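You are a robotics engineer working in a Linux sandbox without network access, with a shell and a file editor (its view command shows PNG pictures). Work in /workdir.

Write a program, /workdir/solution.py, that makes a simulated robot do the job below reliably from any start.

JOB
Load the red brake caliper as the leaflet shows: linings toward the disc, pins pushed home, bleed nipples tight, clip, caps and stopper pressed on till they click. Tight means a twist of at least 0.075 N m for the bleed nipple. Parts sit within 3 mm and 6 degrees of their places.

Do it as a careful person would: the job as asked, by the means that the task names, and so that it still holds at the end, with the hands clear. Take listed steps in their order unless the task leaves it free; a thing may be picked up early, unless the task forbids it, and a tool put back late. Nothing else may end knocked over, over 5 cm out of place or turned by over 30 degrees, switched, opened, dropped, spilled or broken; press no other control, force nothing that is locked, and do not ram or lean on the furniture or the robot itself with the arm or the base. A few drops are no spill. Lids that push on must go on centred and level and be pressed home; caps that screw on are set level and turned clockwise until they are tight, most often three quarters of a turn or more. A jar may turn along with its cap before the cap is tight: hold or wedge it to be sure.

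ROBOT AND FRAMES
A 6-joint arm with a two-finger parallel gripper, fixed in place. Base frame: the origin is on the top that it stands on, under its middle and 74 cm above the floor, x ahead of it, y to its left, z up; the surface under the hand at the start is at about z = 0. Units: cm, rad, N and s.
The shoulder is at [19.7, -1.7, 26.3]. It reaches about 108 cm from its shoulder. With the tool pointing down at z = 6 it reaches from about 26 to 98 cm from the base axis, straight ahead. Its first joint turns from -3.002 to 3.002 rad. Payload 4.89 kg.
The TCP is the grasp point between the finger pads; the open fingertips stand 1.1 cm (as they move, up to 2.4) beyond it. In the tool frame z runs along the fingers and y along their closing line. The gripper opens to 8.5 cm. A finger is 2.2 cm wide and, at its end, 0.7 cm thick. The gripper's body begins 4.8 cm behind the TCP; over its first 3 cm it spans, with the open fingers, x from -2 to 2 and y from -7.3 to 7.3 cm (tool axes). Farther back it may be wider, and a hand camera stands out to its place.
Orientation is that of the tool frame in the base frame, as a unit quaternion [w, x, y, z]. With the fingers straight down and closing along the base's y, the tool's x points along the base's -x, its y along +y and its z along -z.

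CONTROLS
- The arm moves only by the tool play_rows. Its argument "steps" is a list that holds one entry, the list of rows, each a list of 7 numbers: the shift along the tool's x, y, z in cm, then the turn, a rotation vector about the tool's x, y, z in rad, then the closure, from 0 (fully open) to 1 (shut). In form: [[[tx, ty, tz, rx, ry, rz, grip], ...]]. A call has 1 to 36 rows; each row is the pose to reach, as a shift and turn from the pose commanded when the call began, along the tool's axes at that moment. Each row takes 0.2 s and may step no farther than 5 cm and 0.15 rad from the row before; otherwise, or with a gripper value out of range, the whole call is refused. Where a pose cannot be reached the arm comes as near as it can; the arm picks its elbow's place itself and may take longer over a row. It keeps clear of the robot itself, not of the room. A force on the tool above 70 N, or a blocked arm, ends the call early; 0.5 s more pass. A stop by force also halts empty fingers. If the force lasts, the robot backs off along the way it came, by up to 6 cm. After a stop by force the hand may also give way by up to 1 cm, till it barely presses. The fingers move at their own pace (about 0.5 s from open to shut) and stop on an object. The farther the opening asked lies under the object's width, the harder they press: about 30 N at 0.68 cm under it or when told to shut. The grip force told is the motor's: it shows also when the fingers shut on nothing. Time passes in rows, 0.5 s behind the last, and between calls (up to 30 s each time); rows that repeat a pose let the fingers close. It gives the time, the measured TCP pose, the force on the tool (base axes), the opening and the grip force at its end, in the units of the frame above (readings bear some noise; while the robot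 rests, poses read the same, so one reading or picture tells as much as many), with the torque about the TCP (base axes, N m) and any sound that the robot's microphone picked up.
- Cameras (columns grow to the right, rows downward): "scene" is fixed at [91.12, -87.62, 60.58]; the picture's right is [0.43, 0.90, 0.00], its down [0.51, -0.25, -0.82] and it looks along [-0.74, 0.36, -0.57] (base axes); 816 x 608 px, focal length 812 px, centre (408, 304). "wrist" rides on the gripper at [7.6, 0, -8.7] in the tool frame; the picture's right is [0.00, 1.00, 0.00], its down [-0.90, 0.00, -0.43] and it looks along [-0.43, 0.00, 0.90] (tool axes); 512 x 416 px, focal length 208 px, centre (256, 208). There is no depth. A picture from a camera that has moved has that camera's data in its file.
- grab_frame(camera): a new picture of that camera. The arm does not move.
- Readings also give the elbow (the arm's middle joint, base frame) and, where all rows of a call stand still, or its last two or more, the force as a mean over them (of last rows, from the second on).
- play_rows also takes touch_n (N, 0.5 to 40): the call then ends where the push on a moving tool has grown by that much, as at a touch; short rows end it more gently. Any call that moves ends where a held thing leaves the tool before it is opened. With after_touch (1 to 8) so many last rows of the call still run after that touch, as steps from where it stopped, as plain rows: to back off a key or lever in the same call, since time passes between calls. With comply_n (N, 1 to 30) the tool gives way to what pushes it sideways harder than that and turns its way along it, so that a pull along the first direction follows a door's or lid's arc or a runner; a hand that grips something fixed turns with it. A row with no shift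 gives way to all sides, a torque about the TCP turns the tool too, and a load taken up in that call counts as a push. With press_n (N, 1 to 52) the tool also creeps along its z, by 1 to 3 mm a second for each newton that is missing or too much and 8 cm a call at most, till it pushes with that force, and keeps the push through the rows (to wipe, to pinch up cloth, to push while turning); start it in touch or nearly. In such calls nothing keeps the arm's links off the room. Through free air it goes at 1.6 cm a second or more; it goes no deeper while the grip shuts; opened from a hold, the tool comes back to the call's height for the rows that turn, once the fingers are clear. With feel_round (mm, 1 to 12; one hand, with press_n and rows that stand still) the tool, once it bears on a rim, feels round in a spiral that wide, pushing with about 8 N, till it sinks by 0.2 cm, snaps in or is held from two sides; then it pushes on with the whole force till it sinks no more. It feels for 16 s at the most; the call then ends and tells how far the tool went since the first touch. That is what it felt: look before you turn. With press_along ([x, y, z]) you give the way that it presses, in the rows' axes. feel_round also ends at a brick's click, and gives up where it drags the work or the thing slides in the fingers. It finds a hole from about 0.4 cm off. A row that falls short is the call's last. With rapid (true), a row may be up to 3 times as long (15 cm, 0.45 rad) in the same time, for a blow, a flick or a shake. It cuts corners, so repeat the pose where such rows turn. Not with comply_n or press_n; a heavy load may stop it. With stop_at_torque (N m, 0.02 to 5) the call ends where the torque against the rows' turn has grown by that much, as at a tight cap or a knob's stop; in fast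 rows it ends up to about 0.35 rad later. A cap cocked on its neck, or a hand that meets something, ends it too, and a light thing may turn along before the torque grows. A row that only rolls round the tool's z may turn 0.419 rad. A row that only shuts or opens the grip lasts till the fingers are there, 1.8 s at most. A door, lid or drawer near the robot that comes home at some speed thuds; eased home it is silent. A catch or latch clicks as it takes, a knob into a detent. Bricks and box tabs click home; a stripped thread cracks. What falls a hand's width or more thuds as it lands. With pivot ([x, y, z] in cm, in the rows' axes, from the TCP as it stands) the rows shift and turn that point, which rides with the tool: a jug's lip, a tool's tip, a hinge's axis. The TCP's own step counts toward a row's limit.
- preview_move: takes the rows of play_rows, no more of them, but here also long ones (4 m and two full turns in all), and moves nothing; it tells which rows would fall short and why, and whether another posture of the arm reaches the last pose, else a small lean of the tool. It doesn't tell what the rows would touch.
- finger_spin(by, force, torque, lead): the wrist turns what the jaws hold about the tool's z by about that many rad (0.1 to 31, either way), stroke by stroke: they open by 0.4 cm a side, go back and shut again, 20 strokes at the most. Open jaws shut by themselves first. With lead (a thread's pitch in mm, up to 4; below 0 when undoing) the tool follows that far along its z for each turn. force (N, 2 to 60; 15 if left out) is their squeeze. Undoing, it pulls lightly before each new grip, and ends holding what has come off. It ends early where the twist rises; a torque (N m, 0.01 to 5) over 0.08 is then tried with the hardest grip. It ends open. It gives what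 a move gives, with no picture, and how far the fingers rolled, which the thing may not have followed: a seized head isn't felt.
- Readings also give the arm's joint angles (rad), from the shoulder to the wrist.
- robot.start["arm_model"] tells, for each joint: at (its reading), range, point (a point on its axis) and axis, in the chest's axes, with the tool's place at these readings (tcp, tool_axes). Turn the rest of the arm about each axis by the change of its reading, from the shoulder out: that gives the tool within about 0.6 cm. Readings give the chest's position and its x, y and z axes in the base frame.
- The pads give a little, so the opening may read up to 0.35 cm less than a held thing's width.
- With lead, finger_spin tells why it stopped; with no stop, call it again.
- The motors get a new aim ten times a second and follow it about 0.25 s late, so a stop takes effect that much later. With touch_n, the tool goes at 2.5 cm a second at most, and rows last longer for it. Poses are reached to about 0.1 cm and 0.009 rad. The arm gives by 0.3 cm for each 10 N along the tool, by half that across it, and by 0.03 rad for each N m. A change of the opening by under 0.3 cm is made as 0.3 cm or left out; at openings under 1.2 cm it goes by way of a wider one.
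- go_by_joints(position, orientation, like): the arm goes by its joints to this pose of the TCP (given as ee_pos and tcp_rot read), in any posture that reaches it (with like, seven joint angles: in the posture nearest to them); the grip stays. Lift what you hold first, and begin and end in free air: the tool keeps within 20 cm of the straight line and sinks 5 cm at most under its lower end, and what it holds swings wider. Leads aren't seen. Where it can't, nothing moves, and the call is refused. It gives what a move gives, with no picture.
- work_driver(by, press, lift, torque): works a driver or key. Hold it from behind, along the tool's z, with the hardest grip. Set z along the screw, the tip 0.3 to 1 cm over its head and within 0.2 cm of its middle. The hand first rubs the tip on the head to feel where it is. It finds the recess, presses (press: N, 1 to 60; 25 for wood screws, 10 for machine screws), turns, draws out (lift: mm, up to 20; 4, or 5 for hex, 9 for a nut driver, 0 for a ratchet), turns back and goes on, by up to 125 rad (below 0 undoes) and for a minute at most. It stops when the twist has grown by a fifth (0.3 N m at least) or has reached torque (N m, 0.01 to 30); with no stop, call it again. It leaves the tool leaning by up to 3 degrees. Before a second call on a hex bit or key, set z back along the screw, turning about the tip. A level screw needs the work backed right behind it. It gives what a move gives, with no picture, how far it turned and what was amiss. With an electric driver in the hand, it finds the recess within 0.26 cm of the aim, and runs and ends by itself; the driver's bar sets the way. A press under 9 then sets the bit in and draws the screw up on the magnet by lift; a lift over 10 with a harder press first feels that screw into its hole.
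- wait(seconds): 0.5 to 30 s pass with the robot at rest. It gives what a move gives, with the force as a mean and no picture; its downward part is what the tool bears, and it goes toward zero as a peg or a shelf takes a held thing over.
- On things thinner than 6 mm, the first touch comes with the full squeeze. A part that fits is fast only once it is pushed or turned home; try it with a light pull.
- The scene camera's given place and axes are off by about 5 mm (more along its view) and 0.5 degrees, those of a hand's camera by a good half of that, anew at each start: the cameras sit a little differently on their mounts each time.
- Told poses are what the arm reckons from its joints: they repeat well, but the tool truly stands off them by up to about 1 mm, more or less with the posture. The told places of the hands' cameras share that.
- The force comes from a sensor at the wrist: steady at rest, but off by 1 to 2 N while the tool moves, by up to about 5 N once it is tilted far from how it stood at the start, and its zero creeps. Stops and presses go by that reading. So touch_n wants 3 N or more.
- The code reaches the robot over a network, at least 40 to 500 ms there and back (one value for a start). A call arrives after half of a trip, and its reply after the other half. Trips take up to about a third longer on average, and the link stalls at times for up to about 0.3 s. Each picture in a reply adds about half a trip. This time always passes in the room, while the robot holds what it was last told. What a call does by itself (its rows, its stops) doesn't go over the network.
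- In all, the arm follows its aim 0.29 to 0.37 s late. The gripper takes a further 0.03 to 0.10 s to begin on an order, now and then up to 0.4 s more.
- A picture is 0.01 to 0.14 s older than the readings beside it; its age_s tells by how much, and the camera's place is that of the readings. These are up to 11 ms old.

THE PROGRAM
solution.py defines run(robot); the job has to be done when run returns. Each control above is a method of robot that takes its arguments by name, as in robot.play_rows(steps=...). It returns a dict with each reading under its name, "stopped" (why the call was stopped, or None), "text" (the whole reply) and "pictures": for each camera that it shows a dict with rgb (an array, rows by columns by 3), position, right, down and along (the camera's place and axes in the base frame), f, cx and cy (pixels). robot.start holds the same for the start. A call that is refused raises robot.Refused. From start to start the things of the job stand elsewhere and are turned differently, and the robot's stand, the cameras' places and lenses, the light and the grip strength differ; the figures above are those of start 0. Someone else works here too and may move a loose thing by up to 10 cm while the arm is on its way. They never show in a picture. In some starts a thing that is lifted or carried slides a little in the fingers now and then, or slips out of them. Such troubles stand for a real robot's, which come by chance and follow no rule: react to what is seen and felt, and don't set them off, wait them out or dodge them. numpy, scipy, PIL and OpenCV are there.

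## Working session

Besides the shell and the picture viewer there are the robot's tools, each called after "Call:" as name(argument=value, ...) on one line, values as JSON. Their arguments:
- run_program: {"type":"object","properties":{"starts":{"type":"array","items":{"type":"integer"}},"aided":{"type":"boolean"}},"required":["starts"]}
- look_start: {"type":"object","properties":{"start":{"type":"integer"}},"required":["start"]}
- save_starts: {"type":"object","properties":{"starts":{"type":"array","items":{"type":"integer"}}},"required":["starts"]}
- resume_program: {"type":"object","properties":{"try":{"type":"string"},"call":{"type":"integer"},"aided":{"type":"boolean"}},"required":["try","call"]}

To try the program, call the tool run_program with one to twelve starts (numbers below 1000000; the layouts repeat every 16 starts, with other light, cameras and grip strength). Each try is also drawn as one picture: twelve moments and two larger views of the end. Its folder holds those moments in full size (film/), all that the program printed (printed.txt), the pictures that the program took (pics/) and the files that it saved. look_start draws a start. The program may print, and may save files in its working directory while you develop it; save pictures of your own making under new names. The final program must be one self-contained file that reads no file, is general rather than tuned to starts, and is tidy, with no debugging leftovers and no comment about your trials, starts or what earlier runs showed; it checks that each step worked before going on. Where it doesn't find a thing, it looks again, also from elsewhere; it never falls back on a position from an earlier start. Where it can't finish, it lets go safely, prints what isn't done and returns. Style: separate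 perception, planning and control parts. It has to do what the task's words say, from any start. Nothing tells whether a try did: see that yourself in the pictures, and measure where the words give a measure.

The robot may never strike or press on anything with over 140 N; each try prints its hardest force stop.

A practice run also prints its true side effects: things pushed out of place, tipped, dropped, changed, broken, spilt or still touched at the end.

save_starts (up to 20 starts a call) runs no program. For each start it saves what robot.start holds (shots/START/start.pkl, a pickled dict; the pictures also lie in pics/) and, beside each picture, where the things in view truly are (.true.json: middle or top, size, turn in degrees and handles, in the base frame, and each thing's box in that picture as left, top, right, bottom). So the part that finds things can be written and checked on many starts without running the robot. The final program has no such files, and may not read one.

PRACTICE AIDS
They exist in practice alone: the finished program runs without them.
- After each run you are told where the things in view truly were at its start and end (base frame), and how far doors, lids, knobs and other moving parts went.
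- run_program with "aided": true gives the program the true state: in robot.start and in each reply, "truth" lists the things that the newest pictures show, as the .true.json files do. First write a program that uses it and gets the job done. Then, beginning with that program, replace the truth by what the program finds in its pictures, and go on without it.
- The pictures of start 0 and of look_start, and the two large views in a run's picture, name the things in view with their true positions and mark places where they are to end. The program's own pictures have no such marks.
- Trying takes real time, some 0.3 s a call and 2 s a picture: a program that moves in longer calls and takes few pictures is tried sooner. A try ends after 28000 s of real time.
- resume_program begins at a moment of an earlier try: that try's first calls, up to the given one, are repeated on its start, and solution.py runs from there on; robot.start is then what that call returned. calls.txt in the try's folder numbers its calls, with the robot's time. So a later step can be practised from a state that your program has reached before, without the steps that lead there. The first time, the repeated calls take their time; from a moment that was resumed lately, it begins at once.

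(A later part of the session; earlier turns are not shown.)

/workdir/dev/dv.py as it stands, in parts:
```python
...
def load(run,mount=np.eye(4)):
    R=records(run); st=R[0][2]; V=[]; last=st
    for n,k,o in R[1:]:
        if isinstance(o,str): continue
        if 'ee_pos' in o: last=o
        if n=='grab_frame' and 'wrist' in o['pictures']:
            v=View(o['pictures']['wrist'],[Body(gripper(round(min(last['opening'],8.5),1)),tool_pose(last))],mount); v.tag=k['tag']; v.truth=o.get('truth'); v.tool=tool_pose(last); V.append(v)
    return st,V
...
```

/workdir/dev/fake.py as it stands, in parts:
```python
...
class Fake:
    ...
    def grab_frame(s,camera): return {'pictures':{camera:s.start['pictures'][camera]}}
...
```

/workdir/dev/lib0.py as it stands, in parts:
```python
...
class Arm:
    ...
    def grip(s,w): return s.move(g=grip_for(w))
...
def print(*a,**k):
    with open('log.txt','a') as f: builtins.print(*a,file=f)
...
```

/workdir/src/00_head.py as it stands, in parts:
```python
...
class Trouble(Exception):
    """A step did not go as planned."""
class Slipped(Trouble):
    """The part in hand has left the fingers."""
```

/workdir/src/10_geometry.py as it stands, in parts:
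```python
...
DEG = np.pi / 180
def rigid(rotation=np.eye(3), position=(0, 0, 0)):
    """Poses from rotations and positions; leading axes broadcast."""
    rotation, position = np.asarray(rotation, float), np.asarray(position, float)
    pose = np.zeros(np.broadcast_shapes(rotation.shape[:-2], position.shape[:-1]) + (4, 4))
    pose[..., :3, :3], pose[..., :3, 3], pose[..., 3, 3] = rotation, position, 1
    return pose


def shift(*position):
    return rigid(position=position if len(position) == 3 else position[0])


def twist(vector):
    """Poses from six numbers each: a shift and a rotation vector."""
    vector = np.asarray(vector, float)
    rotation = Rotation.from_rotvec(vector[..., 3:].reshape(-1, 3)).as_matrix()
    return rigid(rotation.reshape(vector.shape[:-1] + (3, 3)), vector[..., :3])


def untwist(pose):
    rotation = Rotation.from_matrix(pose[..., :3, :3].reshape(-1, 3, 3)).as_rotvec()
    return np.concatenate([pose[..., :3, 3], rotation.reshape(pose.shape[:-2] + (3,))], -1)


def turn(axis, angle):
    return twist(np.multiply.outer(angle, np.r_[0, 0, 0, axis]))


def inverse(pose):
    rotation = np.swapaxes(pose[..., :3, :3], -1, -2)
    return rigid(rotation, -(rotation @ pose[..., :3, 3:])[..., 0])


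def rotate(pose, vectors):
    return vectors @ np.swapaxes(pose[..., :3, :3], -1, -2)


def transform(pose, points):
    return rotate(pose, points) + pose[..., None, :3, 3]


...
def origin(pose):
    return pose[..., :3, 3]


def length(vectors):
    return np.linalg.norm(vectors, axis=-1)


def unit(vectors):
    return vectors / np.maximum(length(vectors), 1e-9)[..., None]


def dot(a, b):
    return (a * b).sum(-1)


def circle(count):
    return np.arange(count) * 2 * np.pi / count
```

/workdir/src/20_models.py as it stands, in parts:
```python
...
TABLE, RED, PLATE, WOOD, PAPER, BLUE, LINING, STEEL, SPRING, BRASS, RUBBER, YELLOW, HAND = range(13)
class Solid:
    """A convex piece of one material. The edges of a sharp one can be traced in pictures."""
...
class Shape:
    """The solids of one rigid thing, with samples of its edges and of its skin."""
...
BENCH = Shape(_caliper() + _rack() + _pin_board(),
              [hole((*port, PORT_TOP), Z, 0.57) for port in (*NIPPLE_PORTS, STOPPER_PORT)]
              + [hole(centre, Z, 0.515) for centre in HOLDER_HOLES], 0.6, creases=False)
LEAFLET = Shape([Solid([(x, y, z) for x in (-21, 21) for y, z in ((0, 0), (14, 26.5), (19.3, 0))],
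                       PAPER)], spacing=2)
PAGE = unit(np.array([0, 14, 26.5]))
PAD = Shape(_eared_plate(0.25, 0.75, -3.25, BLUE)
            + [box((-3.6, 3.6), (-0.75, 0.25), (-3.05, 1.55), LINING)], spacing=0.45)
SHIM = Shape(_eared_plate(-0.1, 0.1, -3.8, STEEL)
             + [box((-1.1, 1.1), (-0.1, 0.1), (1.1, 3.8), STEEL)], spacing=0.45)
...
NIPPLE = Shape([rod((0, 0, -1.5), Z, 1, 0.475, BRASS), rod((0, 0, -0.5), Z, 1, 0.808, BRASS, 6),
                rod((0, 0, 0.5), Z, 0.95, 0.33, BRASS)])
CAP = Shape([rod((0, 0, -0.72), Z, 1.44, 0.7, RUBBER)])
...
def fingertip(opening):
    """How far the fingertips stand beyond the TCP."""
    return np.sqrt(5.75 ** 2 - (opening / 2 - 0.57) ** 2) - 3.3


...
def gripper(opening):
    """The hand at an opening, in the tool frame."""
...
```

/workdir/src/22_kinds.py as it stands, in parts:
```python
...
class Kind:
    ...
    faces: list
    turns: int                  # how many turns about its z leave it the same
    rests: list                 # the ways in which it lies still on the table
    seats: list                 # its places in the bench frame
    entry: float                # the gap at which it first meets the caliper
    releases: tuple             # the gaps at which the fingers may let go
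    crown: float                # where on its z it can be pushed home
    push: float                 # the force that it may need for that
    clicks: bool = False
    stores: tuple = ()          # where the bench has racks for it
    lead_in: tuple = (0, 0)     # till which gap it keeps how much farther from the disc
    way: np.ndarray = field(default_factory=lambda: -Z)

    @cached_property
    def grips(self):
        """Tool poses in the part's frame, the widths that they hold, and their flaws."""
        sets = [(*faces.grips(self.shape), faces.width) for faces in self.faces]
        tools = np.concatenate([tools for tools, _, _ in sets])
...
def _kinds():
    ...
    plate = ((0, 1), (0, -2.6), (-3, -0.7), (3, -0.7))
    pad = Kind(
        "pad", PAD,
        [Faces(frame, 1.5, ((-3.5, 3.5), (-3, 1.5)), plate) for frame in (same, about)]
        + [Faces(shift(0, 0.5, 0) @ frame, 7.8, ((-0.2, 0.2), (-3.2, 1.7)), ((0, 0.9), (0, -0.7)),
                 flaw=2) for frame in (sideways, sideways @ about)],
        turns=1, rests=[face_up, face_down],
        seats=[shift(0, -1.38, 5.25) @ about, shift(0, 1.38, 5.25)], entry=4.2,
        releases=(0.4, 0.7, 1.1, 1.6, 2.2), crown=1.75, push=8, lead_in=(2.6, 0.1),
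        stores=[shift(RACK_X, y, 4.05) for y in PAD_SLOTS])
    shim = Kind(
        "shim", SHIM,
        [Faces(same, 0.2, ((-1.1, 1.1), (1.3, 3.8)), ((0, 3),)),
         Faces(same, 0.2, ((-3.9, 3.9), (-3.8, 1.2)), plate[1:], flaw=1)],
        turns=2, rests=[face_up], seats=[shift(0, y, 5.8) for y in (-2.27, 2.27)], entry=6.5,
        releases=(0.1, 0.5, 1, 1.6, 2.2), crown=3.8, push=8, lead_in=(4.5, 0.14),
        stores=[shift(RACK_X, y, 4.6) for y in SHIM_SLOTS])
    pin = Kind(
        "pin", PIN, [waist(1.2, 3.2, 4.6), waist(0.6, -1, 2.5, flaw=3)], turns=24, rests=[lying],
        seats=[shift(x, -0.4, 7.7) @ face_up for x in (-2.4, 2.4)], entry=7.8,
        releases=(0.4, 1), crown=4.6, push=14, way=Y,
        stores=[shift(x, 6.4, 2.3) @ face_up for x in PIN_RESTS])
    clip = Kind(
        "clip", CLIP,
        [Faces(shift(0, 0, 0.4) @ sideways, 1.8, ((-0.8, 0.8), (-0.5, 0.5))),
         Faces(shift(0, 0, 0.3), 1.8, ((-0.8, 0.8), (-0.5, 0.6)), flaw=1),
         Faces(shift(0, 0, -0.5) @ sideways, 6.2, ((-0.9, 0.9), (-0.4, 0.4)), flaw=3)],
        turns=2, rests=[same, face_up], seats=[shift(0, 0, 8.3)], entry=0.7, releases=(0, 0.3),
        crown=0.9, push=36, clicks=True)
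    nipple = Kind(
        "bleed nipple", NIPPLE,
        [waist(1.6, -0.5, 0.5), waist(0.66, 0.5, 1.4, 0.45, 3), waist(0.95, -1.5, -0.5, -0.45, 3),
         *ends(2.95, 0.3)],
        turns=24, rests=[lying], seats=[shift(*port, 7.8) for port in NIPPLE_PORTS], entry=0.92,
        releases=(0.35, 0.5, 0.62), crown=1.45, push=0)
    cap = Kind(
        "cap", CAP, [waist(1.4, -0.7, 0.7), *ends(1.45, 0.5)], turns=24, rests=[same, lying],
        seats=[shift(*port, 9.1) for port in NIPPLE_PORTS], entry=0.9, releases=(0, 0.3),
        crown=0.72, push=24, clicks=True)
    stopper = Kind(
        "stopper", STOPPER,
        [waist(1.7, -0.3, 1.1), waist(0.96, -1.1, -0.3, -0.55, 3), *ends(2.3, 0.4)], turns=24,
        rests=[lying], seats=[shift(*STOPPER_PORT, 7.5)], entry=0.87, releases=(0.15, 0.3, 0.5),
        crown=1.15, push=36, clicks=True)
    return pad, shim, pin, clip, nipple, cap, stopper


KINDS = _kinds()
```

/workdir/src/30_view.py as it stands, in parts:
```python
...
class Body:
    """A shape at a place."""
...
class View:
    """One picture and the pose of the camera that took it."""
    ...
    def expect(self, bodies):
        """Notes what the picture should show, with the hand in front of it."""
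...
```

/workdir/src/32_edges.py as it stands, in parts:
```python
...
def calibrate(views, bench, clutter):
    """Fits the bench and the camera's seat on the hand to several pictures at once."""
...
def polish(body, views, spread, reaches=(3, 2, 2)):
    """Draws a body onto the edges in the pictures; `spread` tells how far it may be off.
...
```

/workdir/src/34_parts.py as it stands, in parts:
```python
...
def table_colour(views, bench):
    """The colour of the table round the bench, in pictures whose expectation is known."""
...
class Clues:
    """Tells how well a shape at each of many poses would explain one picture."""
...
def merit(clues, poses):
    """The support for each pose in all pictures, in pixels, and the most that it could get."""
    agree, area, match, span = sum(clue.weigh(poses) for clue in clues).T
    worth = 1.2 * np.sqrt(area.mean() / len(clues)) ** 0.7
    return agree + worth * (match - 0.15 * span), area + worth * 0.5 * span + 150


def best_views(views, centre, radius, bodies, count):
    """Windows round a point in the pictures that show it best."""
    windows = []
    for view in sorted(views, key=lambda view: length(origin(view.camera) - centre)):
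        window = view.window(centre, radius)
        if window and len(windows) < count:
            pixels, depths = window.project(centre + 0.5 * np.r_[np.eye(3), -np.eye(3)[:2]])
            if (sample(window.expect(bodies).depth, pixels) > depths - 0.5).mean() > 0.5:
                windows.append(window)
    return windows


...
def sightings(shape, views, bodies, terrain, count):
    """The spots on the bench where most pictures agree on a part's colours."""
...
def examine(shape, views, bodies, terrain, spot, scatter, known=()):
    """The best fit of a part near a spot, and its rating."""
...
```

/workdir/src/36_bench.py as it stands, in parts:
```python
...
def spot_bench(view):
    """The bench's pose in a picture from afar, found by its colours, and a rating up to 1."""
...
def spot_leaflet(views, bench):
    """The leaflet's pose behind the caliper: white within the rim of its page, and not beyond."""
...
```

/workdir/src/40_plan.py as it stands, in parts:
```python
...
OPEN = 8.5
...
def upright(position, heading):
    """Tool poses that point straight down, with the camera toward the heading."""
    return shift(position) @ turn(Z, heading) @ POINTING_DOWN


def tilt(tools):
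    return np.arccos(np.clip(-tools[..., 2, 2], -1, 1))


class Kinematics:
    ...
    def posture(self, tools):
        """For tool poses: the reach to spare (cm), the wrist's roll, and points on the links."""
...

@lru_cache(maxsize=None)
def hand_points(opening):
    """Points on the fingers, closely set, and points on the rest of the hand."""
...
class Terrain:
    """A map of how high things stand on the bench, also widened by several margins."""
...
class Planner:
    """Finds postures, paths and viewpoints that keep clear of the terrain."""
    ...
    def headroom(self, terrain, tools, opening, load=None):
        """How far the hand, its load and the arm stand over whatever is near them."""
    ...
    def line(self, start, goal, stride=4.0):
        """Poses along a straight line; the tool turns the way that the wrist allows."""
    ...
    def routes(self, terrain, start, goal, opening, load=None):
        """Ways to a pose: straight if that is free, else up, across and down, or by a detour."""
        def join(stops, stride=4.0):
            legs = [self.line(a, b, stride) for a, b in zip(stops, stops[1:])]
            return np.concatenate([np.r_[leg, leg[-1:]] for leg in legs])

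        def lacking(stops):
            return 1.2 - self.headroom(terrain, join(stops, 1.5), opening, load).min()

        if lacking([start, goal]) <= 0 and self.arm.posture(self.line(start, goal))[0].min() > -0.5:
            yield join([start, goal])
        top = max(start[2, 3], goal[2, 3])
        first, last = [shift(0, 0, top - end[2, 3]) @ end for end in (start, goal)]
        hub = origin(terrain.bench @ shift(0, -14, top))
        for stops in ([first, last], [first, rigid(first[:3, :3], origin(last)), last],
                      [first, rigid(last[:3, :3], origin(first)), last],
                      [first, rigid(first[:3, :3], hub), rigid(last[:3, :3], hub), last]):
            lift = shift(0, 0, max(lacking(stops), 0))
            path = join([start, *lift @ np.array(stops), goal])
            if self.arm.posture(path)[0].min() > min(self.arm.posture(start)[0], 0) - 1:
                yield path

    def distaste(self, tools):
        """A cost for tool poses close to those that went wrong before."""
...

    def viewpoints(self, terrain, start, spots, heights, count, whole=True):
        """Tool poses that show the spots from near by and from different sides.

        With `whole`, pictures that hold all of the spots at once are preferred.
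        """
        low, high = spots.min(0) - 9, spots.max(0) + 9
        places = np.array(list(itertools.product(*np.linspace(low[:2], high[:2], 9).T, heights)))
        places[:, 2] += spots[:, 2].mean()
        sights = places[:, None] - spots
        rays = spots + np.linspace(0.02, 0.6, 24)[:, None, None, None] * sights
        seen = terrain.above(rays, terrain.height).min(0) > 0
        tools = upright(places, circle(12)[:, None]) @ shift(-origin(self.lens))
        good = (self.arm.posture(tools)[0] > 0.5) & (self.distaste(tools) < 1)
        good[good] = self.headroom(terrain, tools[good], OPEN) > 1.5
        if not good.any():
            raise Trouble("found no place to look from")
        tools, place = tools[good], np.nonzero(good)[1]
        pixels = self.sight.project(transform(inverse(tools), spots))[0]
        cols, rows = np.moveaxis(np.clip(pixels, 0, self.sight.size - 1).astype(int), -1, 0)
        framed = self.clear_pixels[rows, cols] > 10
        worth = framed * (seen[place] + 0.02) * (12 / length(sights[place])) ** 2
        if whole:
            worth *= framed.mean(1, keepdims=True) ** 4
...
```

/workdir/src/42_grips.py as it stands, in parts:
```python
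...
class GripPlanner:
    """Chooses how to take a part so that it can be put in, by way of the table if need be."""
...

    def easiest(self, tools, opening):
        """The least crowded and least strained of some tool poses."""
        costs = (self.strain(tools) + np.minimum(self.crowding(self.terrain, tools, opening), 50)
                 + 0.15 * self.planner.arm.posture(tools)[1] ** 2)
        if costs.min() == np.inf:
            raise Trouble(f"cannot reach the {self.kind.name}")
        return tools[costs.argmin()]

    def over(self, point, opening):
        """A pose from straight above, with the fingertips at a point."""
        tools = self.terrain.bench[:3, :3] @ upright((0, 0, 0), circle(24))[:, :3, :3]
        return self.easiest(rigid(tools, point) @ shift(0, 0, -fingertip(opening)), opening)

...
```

```bash
cd /workdir && cut -c1-330 runs/010_start3/log.txt | head -40; ls runs/016*; tail -c 1500 runs/010_start3/printed.txt
```

```text
0.1
    ['mean force: [0.0, -0.49, 0.11]', 'ft_torque: [0.1, 0.0, -0.01]', 'fingers rolled: 6.126', 'strokes: 5', 'stopped: the twist at the wrist rose to the torque asked for'] 343.0 [ 5.54 -3.67  9.65]
      bleed nipple [ 5.51 -3.7   7.8 ] y142.0 t0;
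0.1
    ['mean force: [0.18, -0.55, -0.05]', 'ft_torque: [0.09, -0.03, 0.0]', 'fingers rolled: 0.017', 'strokes: 2', 'stopped: the twist at the wrist rose to the torque asked for'] 354.0 [ 5.53 -3.68  9.65]
      bleed nipple [ 5.51 -3.7   7.8 ] y140.0 t0;
0.15
    ['mean force: [-0.18, -0.43, 0.19]', 'ft_torque: [0.05, -0.01, 0.0]', 'fingers rolled: 0.017', 'strokes: 2', 'stopped: the twist at the wrist rose to the torque asked for'] 365.4 [ 5.51 -3.68  9.65]
      bleed nipple [ 5.51 -3.7   7.8 ] y135.0 t0;
0.25
    ['mean force: [-0.01, -0.31, -0.26]', 'ft_torque: [0.02, -0.01, 0.0]', 'fingers rolled: 0.0', 'strokes: 2', 'stopped: the twist at the wrist rose to the torque asked for'] 376.8 [ 5.5  -3.68  9.65]
      bleed nipple [ 5.51 -3.7   7.8 ] y135.0 t0;
0.4
    ['mean force: [-0.12, 0.13, 0.46]', 'ft_torque: [-0.03, -0.02, 0.01]', 'fingers rolled: 11.502', 'strokes: 6', 'stopped: the twist at the wrist rose to the torque asked for'] 428.1 [ 5.55 -3.68  9.61]
      bleed nipple [ 5.51 -3.7   7.8 ] y135.0 t0;
0.8
    ['mean force: [0.19, -0.16, 0.38]', 'ft_torque: [0.03, 0.03, 0.01]', 'fingers rolled: 3.142', 'strokes: 3', 'stopped: it turns too hard, or the strokes slip, at about 0.48 N m'] 453.1 [ 5.5  -3.71  9.62]
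      bleed nipple [ 5.51 -3.7   7.8 ] y135.0 t0;
grip       p=[30.63 -3.82  2.57] c=[30.66 -3.8   2.6 ] F=[0.6 0.2 0.7] w=1.68 g=29.2  
      port stopper [ -9.29 -13.5    0.9 ] y90.0 t90;
grip       p=[ -8.96 -11.72   2.67] c=[ -8.99 -11.7    2.62] F=[ 0.7  2.3 -0.1] w=1.68 g=29.2  
      port stopper [-5.49 -3.8   8.8 ] y165.0 t1;
above      p=[-5.51 -5.46 10.59] c=[-5.5  -5.47 10.6 ] F=[ 0.5 -3.   0.9] w=1.68 g=28.7  
touch      p=[-5.49 -5.42  9.41] c=[-5.49 -5.42  9.41] F=[ 0.3 -2.6  1.7] w=1.68 g=28.3 stopped in row 7: the force on the tool changed by 
      port stopper [-5.49 -3.7   7.6 ] y165.0 t1;
      port stopper [-5.49 -3.7   7.6 ] y165.0 t0;
touch      p=[-5.49 -3.79 11.2 ] c=[-5.49 -3.79 11.2 ] F=[ 0.2 -0.   1.9] w=0.0 g=19.2 stopped in row 5: the force on the tool changed by 
press      p=[-5.51 -3.78 11.19] c=[-5.49 -3.79 11.  ] F=[ 0.5 -0.6  5.4] w=0.0 g=18.8  
press      p=[-5.54 -3.77 11.18] c=[-5.49 -3.79 10.8 ] F=[ 2.  -0.6  9.8] w=0.0 g=18.3  
press      p=[-5.52 -3.77 11.17] c=[-5.49 -3.79 10.6 ] F=[ 0.7 -0.7 13.4] w=0.0 g=18.4  
press      p=[-5.57 -3.75 11.14] c=[-5.49 -3.79 10.4 ] F=[ 2.9 -1.  18.4] w=0.0 g=18.9  
press      p=[-5.53 -3.75 11.06] c=[-5.49 -3.79 10.2 ] F=[ 4.  -1.5 20.9] w=0.0 g=19.1  {'heard': 'snap'}
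press      p=[-5.55 -3.76 11.06] c=[-5.49 -3.79 10.  ] F=[ 6.8 -1.5 25.1] w=0.0 g=19.1  
      port stopper [-5.49 -3.7   7.5 ] y164.0 t0;
runs/016_start32:
calls.txt
film
film.png
pics
prev.pkl
printed.txt
rec.pkl
solution.py

runs/016_start33:
calls.txt
film
film.png
pics
prev.pkl
printed.txt
rec.pkl
solution.py

runs/016_start37:
calls.txt
film
film.png
pics
prev.pkl
printed.txt
rec.pkl
solution.py

runs/016_start38:
calls.txt
film
film.png
pics
prev.pkl
printed.txt
rec.pkl
solution.py
```

```bash
cd /workdir && cat > src/38_world.py <<'E'
@dataclass(eq=False)
class Part(Body):
    """A part and its last known pose, if it has been seen."""
    kind: Kind = None
    home: bool = False


def best_fit(shape, windows, poses, spread):
    """The pose out of many that best explains the pictures, drawn onto them, and its rating."""
    clues = [Clues(window, shape) for window in windows]
    body = Body(shape, poses[merit(clues, poses)[0].argmax()])
    polish(body, windows, spread)
    support, most = merit(clues, body.pose[None])
    return body.pose, support[0] / most[0]


def looseness(pose, slack, *motions):
    """The covariance of a pose that is a little loose all round and freer in some motions."""
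    spread = np.diag([slack] * 3 + [slack / 3] * 3) ** 2
    for pivot, glide, axis in motions:
        motion = np.r_[glide + np.cross(axis, origin(pose) - pivot), axis]
        spread += np.outer(motion, motion)
    return spread


class World:
    """What is known of the bench, of the parts and of the wrist camera."""

    def __init__(self, bench):
        self.mount, self.table = np.eye(4), None
        self.parts = [Part(kind.shape, None, kind) for kind in KINDS for _ in kind.seats]
        self.place_bench(bench)

    def place_bench(self, pose):
        """Expects the larger parts in their racks and the leaflet anywhere behind the caliper."""
        self.bench, self.leaflet = Body(BENCH, pose), Body(LEAFLET_ZONE, pose)
        for kind in KINDS:
            for part, store in zip(self.of(kind), kind.stores):
                part.pose = pose @ store

    def of(self, kind):
        return [part for part in self.parts if part.kind is kind]

    def bodies(self, without=None):
        return [self.bench, self.leaflet] + [part for part in self.parts
                                             if part is not without and part.pose is not None]

    def terrain(self, without=None):
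        return Terrain(self.bench.pose, self.bodies(without))

    def learn_bench(self, views):
        """Fits the bench and the camera, and notes the table's colour. Rates the fit, up to 1."""
        self.mount, agreement = calibrate(views, self.bench, self.bodies()[2:])
        self.place_bench(self.bench.pose)
        self.table = table_colour(views, self.bench.pose)
        for view in views:
            view.table = self.table
        return agreement

    def candidates(self, part, views, count):
        """Poses at which the pictures may show a part, the likeliest first, and their ratings."""
        bodies, terrain, shape = self.bodies(part), self.terrain(part), part.shape
        fits = [examine(shape, views, bodies, terrain, spot, 0.25 * shape.radius)
                for spot in sightings(shape, views, bodies, terrain, count)]
        return sorted((fit for fit in fits if fit[1] > 0.1), key=lambda fit: -fit[1])

    def fit_lying(self, part, views):
        """A part's pose near its last one, and a rating."""
        return examine(part.shape, views, self.bodies(part), self.terrain(part), origin(part.pose),
                       0.25 * part.shape.radius, [part.pose])

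    def fit_in_place(self, part, views, poses):
        """The best of some poses of a part, and a rating; none if it is out of sight."""
        windows = best_views(views, origin(poses[0]), part.shape.radius + np.ptp(
            origin(poses), axis=0).max() + 1, self.bodies(part), 4, share=-1)
        if not windows:
            return poses[0], None
        return best_fit(part.shape, windows, poses, looseness(poses[0], 0.12))

    def fit_seated(self, part, views, seat):
        """A part's pose on the way into a seat, and a rating."""
        gaps = np.arange(-0.1, part.kind.entry, 0.1)[:, None, None]
        rolls = turn(Z, np.arange(0, 60 if part.shape is NIPPLE else 1, 10) * DEG)
        poses = shift(-gaps * rotate(self.bench.pose, part.kind.way)) @ seat @ rolls
        return self.fit_in_place(part, views, poses.reshape(-1, 4, 4))

    def fit_held(self, part, view, tool, width):
        """The pose of the part in the hand, which may have slid or swung, and a rating."""
        pads = tool @ shift(0, 0, fingertip(width) - 0.5)
        window = view.window(origin(pads @ shift(0, 0, 0.5)), 2 * part.shape.radius + 1.5)
        windows, (x, y, z), still = [window.expect(self.bodies(part))], pads[:3, :3].T, np.zeros(3)
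        spread = looseness(part.pose, 0.015, (still, 0.06 * x, still), (still, 0.06 * z, still),
                           (origin(pads), still, 0.03 * y))
        poses = part.pose @ turn(Z, np.array([0, 30] if part.shape is NIPPLE else [0]) * DEG)
        steady = best_fit(part.shape, windows, poses, spread)
        slides = np.mgrid[-0.9:1:0.15, :1, -0.9:1:0.15, :1, -0.36:0.37:0.06, :1].reshape(6, -1).T
        poses = (pads @ twist(slides) @ inverse(pads))[:, None] @ poses
        slid = best_fit(part.shape, windows, poses.reshape(-1, 4, 4), spread)
        return slid if slid[1] > steady[1] + 0.06 else steady


E
python3 - <<'E'
p='/workdir/src/34_parts.py'; s=open(p).read()
s=s.replace('''def best_views(views, centre, radius, bodies, count):
    """Windows round a point in the pictures that show it best."""''','''def best_views(views, centre, radius, bodies, count, share=0.5):
    """Windows round a point in the nearest pictures that show more than a share of the place."""''').replace("depths - 0.5).mean() > 0.5:","depths - 0.5).mean() > share:")
open(p,'w').write(s)
p='/workdir/src/20_models.py'; s=open(p).read()
s=s.replace('''PAGE = unit''','''LEAFLET_ZONE = Shape([Solid([(x, y, z) for x in (-35, 35)
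                             for y, z in ((14, 0), (28, 26.5), (40, 0))], PAPER)])
PAGE = unit''')
open(p,'w').write(s)
E
cat > src/50_hand.py <<'E'
# ======================================================================================
# Control
# ======================================================================================

def tool_pose(reply):
    return rigid(Rotation.from_quat(np.roll(reply["tcp_rot"], -1)).as_matrix(), reply["ee_pos"])


class Hand:
    """Sends motions to the robot and keeps its latest readings."""

    def __init__(self, robot):
        self.robot, self.clicks = robot, 0
        self._read(robot.start)
        self.aim, self.asked, self.unloaded = self.pose, min(self.opening, OPEN), self.force

    def _read(self, reply):
        self.pose, self.opening = tool_pose(reply), reply["opening"]
        self.force, self.stopped = np.array(reply["ft_force"]), reply["stopped"]
        self.joints = np.array(reply["joint angles"])
        self.clicks += any(word in str(reply.get("heard")) for word in ("snap", "click"))
        self.short = any(key.startswith("out of reach") for key in reply)

    def _call(self, control, **arguments):
        try:
            reply = getattr(self.robot, control)(**arguments)
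        except self.robot.Refused as refusal:
            raise Trouble(f"the robot refused a move: {refusal}") from None
        self._read(reply)
        if self.stopped and "left the tool" in self.stopped:
            self.aim = self.pose
            raise Slipped("it slipped out of the fingers")
        return reply

    def picture(self, camera):
        return self.robot.grab_frame(camera=camera)["pictures"][camera]

    def play(self, path, **options):
        """Follows a path. Tells whether it got to the end of it."""
        path, closure = np.array(path), float(np.clip(1 - self.asked / OPEN, 0, 1))
        while len(path):
            rows = untwist(inverse(self.aim) @ path[:36])
            count = np.argmax(np.r_[length(rows[:, 3:]) > 2.6, True])
            self._call("play_rows", steps=[[row + [closure] for row in rows[:count].tolist()]],
                       **options)
            if self.stopped or self.short:
                self.aim = self.pose
                return False
            self.aim, path = path[count - 1], path[count:]
        return True

    def glide(self, goal, stride=1.0, **options):
        """Moves along a straight line. Tells whether it got there."""
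        step = untwist(inverse(self.aim) @ goal)
        count = int(max(length(step[:3]) / stride, length(step[3:]) / 0.1)) + 1
        return self.play(self.aim @ twist(np.linspace(0, step, count + 1)[1:]), **options)

    def set_opening(self, opening):
        self.asked = opening
        self.play([self.aim])

    def settle(self, goal):
        """Takes up a pose in free air as exactly as the arm can."""
        for _ in range(3):
            self.aim = self.pose
            if not self.glide(goal):
                raise Trouble("the arm did not get to its place")
            error = untwist(inverse(self.pose) @ goal)
            if length(error[:3]) + 3 * length(error[3:]) < 0.05:
                break
        self.unloaded = self.force

    def resistance(self, way):
        return dot(self.unloaded - self.force, way)

    def advance(self, goal, limit=4, stride=0.15):
        """Moves straight on till something resists with that force. Tells whether nothing did."""
        way = unit(origin(goal) - origin(self.aim))
        for _ in range(8):
            if self.glide(goal, stride, touch_n=limit) and self.resistance(way) < limit:
                return True
            if self.short:
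                raise Trouble("the arm did not get to its place")
            ahead = dot(origin(goal) - origin(self.aim), way)
            self.glide(shift(min(0.1 + 0.04 * limit, ahead) * way) @ self.aim, 0.15)
            if self.resistance(way) > 0.8 * limit:
                break
        self.ease_off(way)
        return False

    def press(self, way, force):
        """Pushes on till it clicks or the force is reached. Tells how far it then had got."""
        clicks = self.clicks
        for _ in range(force // 3 + 8):
            if self.clicks > clicks or self.resistance(way) > force:
                break
            self.glide(shift(0.18 * way) @ self.aim, 0.1)
        deepest = self.pose
        self.ease_off(way)
        return deepest

    def ease_off(self, way):
        """Takes back as much of the aim as the arm has not been able to follow."""
        lag = max(dot(origin(self.aim) - origin(self.pose), way), 0)
        self.glide(shift(-lag * way) @ self.aim, 0.3)

    def spin(self, angle, torque):
        """Screws in what lies between the jaws. Tells whether the torque came, and after how far."""
        reply = self._call("finger_spin", by=angle, force=15, torque=torque, lead=1.0)
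        self.aim, self.asked = self.pose, self.opening
        return "rose to the torque" in str(self.stopped), abs(reply.get("fingers rolled", 0))


E
cat > src/52_scout.py <<'E'
class Scout:
    """Moves the hand through free air and keeps the world up to date with its camera."""
    # Heading and pitch in degrees, and distance, of the views that calibrate the camera.
    ROUND_THE_CALIPER = ((-140, 0, 20), (-90, -18, 21), (-90, 25, 19), (0, -15, 22), (0, 45, 22),
                         (90, 45, 21), (120, 10, 20))
    SURE, LIKELY = 0.3, 0.18

    def __init__(self, hand, planner):
        self.hand, self.planner, self.world = hand, planner, None

    def travel(self, goal, terrain, load=None):
        """Goes to a pose through free air."""
        hand = self.hand
        for _ in range(3):
            hand.aim = hand.pose
            routes = self.planner.routes(terrain, hand.pose, goal, round(hand.opening, 1), load)
            path = next(routes, None)
            if path is None:
                break
            if hand.play(path):
                return
            if hand.stopped:
                raise Trouble(f"the arm was stopped on its way: {hand.stopped}")
            hand.glide(shift(0, 0, 4) @ hand.pose, 2)
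        self.planner.shunned.append(goal)
        raise Trouble("the arm did not get to its place")

    def view(self):
        hand = Body(gripper(round(min(self.hand.opening, OPEN), 1)), self.hand.pose)
        return View(self.hand.picture("wrist"), [hand], self.world.mount, self.world.table)

    def tour(self, tools, terrain):
        """Pictures from those of the poses that can be reached."""
        views = []
        if self.hand.asked < OPEN:
            self.hand.set_opening(OPEN)
        for tool in tools:
            try:
                self.travel(tool, terrain)
            except Trouble:
                if self.hand.stopped:
                    raise
            else:
                views.append(self.view())
        if not views:
            raise Trouble("found no place to look from")
        return views

    def look_at(self, spots, heights, count, whole=True):
        """Pictures of some spots, each taken as lying on top of whatever stands there."""
        terrain = self.world.terrain()
        spots = spots - (terrain.above(spots, terrain.height)[:, None] - 0.5) * Z
        return self.tour(self.planner.viewpoints(terrain, self.hand.pose, spots, heights, count,
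                                                 whole), terrain)

    def close_ups(self, part, count=3):
        skin = transform(part.pose, part.shape.skin[:, :3])
        return self.look_at(skin[np.linspace(0, len(skin) - 1, 9).astype(int)],
                            (12.5, 15, 18, 22), count)

    def sweep(self, heights, count):
        """Pictures of the whole bench."""
        spots = np.mgrid[-27:35:3, -21:19:3, :1].reshape(3, -1).T
        return self.look_at(transform(self.world.bench.pose, spots), heights, count, False)

    def find_bench(self):
        """Finds the caliper from afar, then from above, then from close by."""
        pose, rating = spot_bench(View(self.hand.picture("scene")))
        if rating < 0.3:
            raise Trouble("cannot find the caliper")
        world = self.world = World(pose)
        above = self.planner.aimed(pose @ shift(0, 0, 4), -90, 25, 38)
        top, = self.tour([shift(0, 0, max(32 - above[2, 3], 0)) @ above], world.terrain())
        pose, rating = spot_bench(top)
        world.place_bench(pose)
        terrain = world.terrain()
        tools = np.array([self.planner.aimed(pose @ shift(0, 0, 4), *outlook)
                          for outlook in self.ROUND_THE_CALIPER])
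        views = self.tour(tools[self.planner.allows(terrain, tools)], terrain) + [top]
        if world.learn_bench(views) < 0.35:
            raise Trouble("cannot make out the caliper")
        return views

    def survey(self):
        """Learns where the bench, the leaflet and the loose parts are."""
        views, world = self.find_bench(), self.world
        views += self.sweep((22, 28), 8)
        world.leaflet = Body(LEAFLET, spot_leaflet(views, world.bench))
        for part in sorted(world.parts, key=lambda part: part.shape is CAP):
            if part.pose is None:
                part.pose = next((pose for pose, _ in world.candidates(part, views, 5)), None)

    def confirm(self, part, seat):
        """Fits a part anew to close-ups of its last known place. Tells the rating."""
        views = self.close_ups(part)
        fits = [self.world.fit_lying(part, views)]
        if length(origin(part.pose) - origin(seat)) < part.kind.entry + part.shape.radius:
            fits.append(self.world.fit_seated(part, views, seat))
        pose, rating = max(fits, key=lambda fit: fit[1] or 0)
        if rating:
            part.pose = pose
        return rating or 0

    def guesses(self, part):
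        """Poses that a part may have: its last one, those round about, then those anywhere."""
        if part.pose is not None:
            around = origin(part.pose) + np.mgrid[-12:13:3, -12:13:3, :1].reshape(3, -1).T
            yield part.pose
            views = self.look_at(around[np.abs(transform(inverse(self.world.bench.pose), around)
                                               - (0, -5, 0))[:, 1] < 24], (20, 26), 4, False)
            yield from (pose for pose, _ in self.world.candidates(part, views, 6)[:2])
        for heights, count in (((22, 28), 8), ((16, 19), 14)):
            views = self.sweep(heights, count)
            yield from (pose for pose, _ in self.world.candidates(part, views, 10)[:3])

    def locate(self, part, seat):
        """Finds a part's exact pose, wherever it has got to."""
        best, likeliest = self.LIKELY, None
        for part.pose in self.guesses(part):
            rating = self.confirm(part, seat)
            if rating > self.SURE:
                return
            if rating > best:
                best, likeliest = rating, part.pose
        part.pose = likeliest
        if likeliest is None:
            raise Trouble("cannot find it")


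E
cat > src/54_job.py <<'E'
class Fitting:
    """The work of getting one part into its seat."""
    TRIES, TORQUE = 10, 0.18

    def __init__(self, scout, part, seat):
        self.scout, self.hand, self.world = scout, scout.hand, scout.world
        self.part, self.kind, self.seat = part, part.kind, seat
        self.way = rotate(self.world.bench.pose, self.kind.way)
        self.grasp, self.fast = None, False

    def planner(self):
        return GripPlanner(self.scout.planner, self.world.terrain(self.part), self.kind, self.seat)

    def gap(self):
        """How far the part stands before its seat; infinite if it is not on its way in."""
        offset = origin(self.seat) - origin(self.part.pose)
        gap = dot(offset, self.way)
        turns = inverse(self.seat) @ self.part.pose @ self.kind.symmetries
        if (length(offset - gap * self.way) > 0.35 or not -0.35 < gap < self.kind.entry - 0.15
                or length(untwist(turns)[:, 3:]).min() > 16 * DEG):
            return np.inf
        return gap

    def carry_out(self):
        """Looks at the part and takes the next step with it, till it is home."""
        for _ in range(self.TRIES):
            try:
                self.scout.locate(self.part, self.seat)
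                if self.gap() == np.inf:
                    self.transfer()
                elif self.fast and self.gap() < 0.22:
                    self.part.home = True
                    return
                else:
                    self.drive_home()
            except Trouble as trouble:
                print(f"{self.kind.name}: {trouble}")
                self.let_go()
                if self.part.pose is None:
                    break
        raise Trouble(f"could not fit the {self.kind.name}")

    def transfer(self):
        """Takes the part to its seat, or to the table if it needs another grip."""
        planner, self.fast = self.planner(), False
        grasp = planner.grasp(self.part.pose, self.world.terrain())
        if grasp is None:
            raise Trouble("found no way to take it")
        self.take(grasp)
        for _ in range(4):
            place = planner.place(grasp)
            if place is None:
                raise Trouble("found no place for it")
            before = planner.approach(place)
            self.scout.travel(shift(0, 0, 1.5) @ before @ inverse(grasp.held), planner.terrain,
                              Body(self.kind.shape, grasp.held))
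            if self.check_hold() < 0.25:
                break
        self.hand.settle(before @ inverse(grasp.held))
        if place.gap is None:
            self.hand.advance(place.pose @ inverse(grasp.held))
        else:
            self.insert(planner, place)
        self.let_go()

    def take(self, grasp):
        hand, terrain = self.hand, self.world.terrain()
        lacking = 1 - self.scout.planner.headroom(terrain, grasp.tool[None], grasp.opening)[0]
        hand.set_opening(grasp.opening)
        self.scout.travel(shift(0, 0, max(lacking, 2)) @ grasp.tool, terrain)
        pose, rating = self.world.fit_in_place(self.part, [self.scout.view()], self.part.pose[None])
        if rating is not None and (rating < 0 or length(origin(pose - self.part.pose)) > 0.4):
            raise Trouble("it has been moved")
        self.lower(grasp.tool)
        hand.set_opening(0)
        self.grasp = grasp
        if not max(grasp.width - 0.55, 0.08) < hand.opening < grasp.width + 0.35:
            self.scout.planner.shunned.append(grasp.tool)
            raise Trouble("the fingers missed it")
        grasp.held = shift(dot(origin(grasp.tool - hand.pose), hand.pose[:3, :3].T) * (1, 0, 1)
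                           ) @ grasp.held
        if not hand.advance(shift(0, 0, 2.5) @ hand.aim, 12, 0.4):
            raise Trouble("it is stuck")
        self.check_hold()

    def lower(self, tool):
        """Lowers the empty hand to a pose beside the part."""
        hand = self.hand
        hand.unloaded = hand.force
        if hand.advance(shift(0, 0, 1.5) @ tool, 5, 0.4):
            hand.settle(shift(0, 0, 1.5) @ tool)
            if hand.advance(tool) or hand.pose[2, 3] < tool[2, 3] + 0.12:
                return
        self.scout.planner.shunned.append(tool)
        raise Trouble("the fingers met something")

    def check_hold(self):
        """Measures how the part sits in the fingers. Tells how far it has moved there."""
        hand, grasp, part = self.hand, self.grasp, self.part
        part.pose = before = hand.pose @ grasp.held
        if hand.opening < max(grasp.width - 0.55, 0.08):
            raise Slipped("it is no longer in the fingers")
        pose, rating = self.world.fit_held(part, self.scout.view(), hand.pose, grasp.width)
        if self.kind.turns > 2:
            roll = inverse(pose) @ before
            pose = pose @ turn(Z, np.arctan2(roll[1, 0], roll[0, 0]))
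        part.pose, grasp.held = pose, inverse(hand.pose) @ pose
        return length(transform(pose, part.shape.corners)
                      - transform(before, part.shape.corners)).max()

    def insert(self, planner, place):
        """Feels the part into its seat, as far as the fingers can take it."""
        hand, kind, clicks = self.hand, self.kind, self.hand.clicks
        to_tool, aside = inverse(self.grasp.held), np.zeros(3)
        for goal in planner.way_in(place):
            for aside in aside + planner.offsets():
                back = dot(origin(goal @ to_tool) - origin(hand.aim), self.way)
                hand.glide(shift(aside - back * self.way) @ goal @ to_tool, 0.15)
                free = hand.advance(shift(aside) @ goal @ to_tool, kind.nudge)
                self.part.pose = hand.pose @ self.grasp.held
                if free or dot(origin(self.seat - self.part.pose), self.way) < kind.caught:
                    break
                hand.glide(shift(-0.25 * self.way) @ hand.aim)
            else:
                raise Trouble("it does not go in")
        if kind.clicks and place.gap == 0 and tilt(hand.pose) < 20 * DEG:
            hand.press(self.way, kind.push)
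        self.fast = hand.clicks > clicks or kind.shape in (PAD, SHIM)

    def let_go(self):
        """Opens the fingers, if they hold the part, and lifts the hand clear."""
        hand, grasp = self.hand, self.grasp
        if grasp is not None:
            self.part.pose, self.grasp = hand.pose @ grasp.held, None
            hand.set_opening(float(np.clip(grasp.width + 0.5, 1.3, OPEN)))
        terrain = self.world.terrain()
        lacking = 2 - self.scout.planner.headroom(terrain, hand.pose[None], OPEN)[0]
        if lacking > 0:
            hand.glide(shift(0, 0, lacking) @ hand.aim)

    def drive_home(self):
        planner = self.planner()
        if self.kind.shape is NIPPLE:
            self.screw(planner.over(origin(self.seat) - 0.1 * Z, 2.6))
        else:
            self.poke(planner.poke())
        self.let_go()

    def poke(self, tool):
        """Pushes the part home with the shut fingers."""
        hand, clicks = self.hand, self.hand.clicks
        before = shift(-(self.gap() + 0.6) * self.way) @ tool
        hand.set_opening(0)
        self.scout.travel(shift(0, 0, 2) @ before, self.world.terrain())
        hand.settle(before)
        hand.advance(shift(0.4 * self.way) @ tool)
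        gap = dot(origin(tool - hand.press(self.way, self.kind.push)), self.way)
        hand.glide(shift(-0.5 * self.way) @ hand.aim)
        self.fast = hand.clicks > clicks or abs(gap) < 0.2

    def screw(self, tool):
        """Turns the nipple till it is tight, and till it stays so at a second try."""
        hand = self.hand
        hand.set_opening(2.6)
        self.scout.travel(shift(0, 0, 3.5) @ tool, self.world.terrain())
        self.lower(tool)
        for _ in range(8):
            tight, rolled = hand.spin(2 * np.pi, self.TORQUE)
            self.fast = tight and rolled < 0.5
            if self.fast:
                return
            hand.glide(rigid(hand.aim[:3, :3], origin(tool)))
        raise Trouble("it does not come tight")


def run(robot):
    scout = Scout(Hand(robot), Planner(robot.start))
    try:
        scout.survey()
        for kind in KINDS:
            for part, seat in zip(scout.world.of(kind), kind.seats):
                Fitting(scout, part, scout.world.bench.pose @ seat).carry_out()
    except Trouble as trouble:
        print(f"Stopped: {trouble}")
    scout.hand.glide(shift(0, 0, 6) @ scout.hand.aim)
E
python3 - <<'E'
p='/workdir/src/42_grips.py'; s=open(p).read()
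s=s.replace('''    def easiest(self''','''    def _aside(self):
        """How far the part keeps from the disc on the first stretch of its way in."""
        across = self.terrain.bench[:3, 1]
        return across * self.kind.lead_in[1] * np.sign(origin(self.seat - self.terrain.bench) @ across)

    def approach(self, place):
        """The part's pose just before it can meet anything on its way to a place."""
        if place.gap is None:
            return shift(0, 0, 0.8) @ place.pose
        return shift((place.gap - self.kind.entry - 0.5) * self.way + self._aside()) @ place.pose

    def way_in(self, place):
        """The poses through which the part goes from there into its seat."""
        gap, aside = self.kind.lead_in
        return [shift((place.gap - gap) * self.way + self._aside()) @ place.pose] * (aside > 0) + [
            place.pose]

    def offsets(self):
        """Sideways shifts to try where the part meets a rim, the smallest first."""
        across = np.array([self.terrain.bench[:3, 0], np.cross(self.terrain.bench[:3, 0], self.way)])
        return np.concatenate([radius * rotate(turn(Z, circle(count)), X)[:, :2] @ across
                               for radius, count in ((0, 1), (0.11, 6), (0.22, 10), (0.34, 14))])

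    def easiest(self''')
open(p,'w').write(s)
p='/workdir/src/40_plan.py'; s=open(p).read()
s=s.replace('''        good = (self.arm.posture(tools)[0] > 0.5) & (self.distaste(tools) < 1)
        good[good] = self.headroom(terrain, tools[good], OPEN) > 1.5
''','''        good = self.allows(terrain, tools)
''')
s=s.replace('''    def viewpoints(self''','''    def allows(self, terrain, tools):
        """Which poses the open hand can take up in free air."""
        good = (self.arm.posture(tools)[0] > 0.5) & (self.distaste(tools) < 1)
        good[good] = self.headroom(terrain, tools[good], OPEN) > 1.5
        return good

    def aimed(self, frame, heading, pitch, distance):
        """The tool pose whose camera looks at the origin of a frame; angles are in degrees."""
        return (frame @ upright((0, 0, 0), heading * DEG) @ turn(Y, pitch * DEG)
                @ shift(-origin(self.lens @ shift(0, 0, distance))))

    def viewpoints(self''')
s=s.replace("if lacking([start, goal]) <= 0 and self.arm","if lacking([start, goal]) <= 0 and self.arm")
s=s.replace('''@lru_cache(maxsize=None)
def hand_points''','''@lru_cache(maxsize=None)
def hand_points''')
open(p,'w').write(s)
p='/workdir/src/22_kinds.py'; s=open(p).read()
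s=s.replace('''    clicks: bool = False
''','''    caught: float = 0.35        # the gap under which it is past any rim
    nudge: float = 4            # the force that it may need till then
    clicks: bool = False
''')
s=s.replace("push=8, lead_in=(2.6, 0.1),","push=8, caught=2.3, lead_in=(2.6, 0.1),").replace("push=8, lead_in=(4.5, 0.14),","push=8, caught=2.3, lead_in=(4.5, 0.14),")
s=s.replace("push=14, way=Y,","push=14, caught=1.1, nudge=8, way=Y,").replace("crown=1.45, push=0)","crown=1.45, push=0, caught=0.65)")
s=s.replace("crown=1.15, push=36,","crown=1.15, push=36, caught=0.55,")
open(p,'w').write(s)
E
```

```text
(no output)
```

```bash
cd /workdir && df -h . | tail -1; du -sh runs; ls runs/011_start33/pics | head -8; head -8 runs/011_start33/calls.txt | cut -c1-150; cat runs/011_start33/pics/$(ls runs/011_start33/pics | grep json | sed -n 5p) | head -c 900; echo; python3 - <<'E'
import pickle,cv2,glob,numpy as np
f=open('/workdir/runs/011_start33/rec.pkl','rb'); n=0
while n<6:
    r=pickle.load(f)
    print(n,r[0],[k for k in r[2]] if not isinstance(r[2],str) else r[2]); n+=1
    if r[0]=='grab_frame': print(r[2]['text'][:300]); g=r[2]
print(g['truth'][:2], {k:v for k,v in g['pictures']['wrist'].items() if k!='rgb'})
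E
```

```text
/dev/vda        252G  2.7G   79G   4% /
1.1G	runs
000_scene.json
000_scene.png
000_wrist.json
000_wrist.png
002_wrist.json
002_wrist.png
005_wrist.json
005_wrist.png
1 3.4 s play_rows
2 3.6 s grab_frame
3 6.4 s play_rows
4 6.6 s grab_frame
5 9.1 s play_rows
6 9.3 s grab_frame
7 12.5 s play_rows
8 12.7 s grab_frame
{"position": [11.38, 67.1, 19.19], "right": [0.0049, 1.0, -0.0022], "down": [0.7247, -0.002, 0.6891], "along": [0.6891, -0.005, -0.7247], "f": 208.1, "cx": 256.0, "cy": 208.0, "age_s": 0.077}
0 start ['stopped', 'text', 'clock', 'ee_pos', 'tcp_rot', 'ft_force', 'ft_torque', 'opening', 'gripper_force', 'joint angles', 'elbow', 'chest position', 'chest axes', 'truth', 'pictures', 'arm_model']
1 play_rows ['stopped', 'text', 'clock', 'ee_pos', 'tcp_rot', 'ft_force', 'ft_torque', 'opening', 'gripper_force', 'joint angles', 'elbow', "joints allow a turn about the tool's z of", 'chest position', 'chest axes', 'truth', 'pictures']
2 grab_frame ['stopped', 'text', 'taken', 'truth', 'pictures']
taken
3 play_rows ['stopped', 'text', 'clock', 'ee_pos', 'tcp_rot', 'ft_force', 'ft_torque', 'opening', 'gripper_force', 'joint angles', 'elbow', "joints allow a turn about the tool's z of", 'chest position', 'chest axes', 'truth', 'pictures']
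4 grab_frame ['stopped', 'text', 'taken', 'truth', 'pictures']
taken
5 play_rows ['stopped', 'text', 'clock', 'ee_pos', 'tcp_rot', 'ft_force', 'ft_torque', 'opening', 'gripper_force', 'joint angles', 'elbow', "joints allow a turn about the tool's z of", 'chest position', 'chest axes', 'truth', 'pictures']
[{'name': 'caliper pad', 'centre': [21.7, 85.5, 4.0], 'size': [7.8, 1.5, 6.5], 'yaw': -90.0, 'tilt': 2, 'foot_top_z': [0.8, 7.3]}, {'name': 'pad shim', 'centre': [31.5, 85.5, 4.6], 'size': [7.8, 0.2, 7.6], 'yaw': -90.0, 'tilt': 0, 'foot_top_z': [0.8, 8.4]}] {'position': array([20.22, 73.75, 22.1 ]), 'right': array([0.7643, 0.6448, 0.0022]), 'down': array([ 0.5805, -0.6896,  0.4328]), 'along': array([ 0.2806, -0.3296, -0.9015]), 'f': 208.1, 'cx': 256.0, 'cy': 208.0, 'age_s': 0.081}
```

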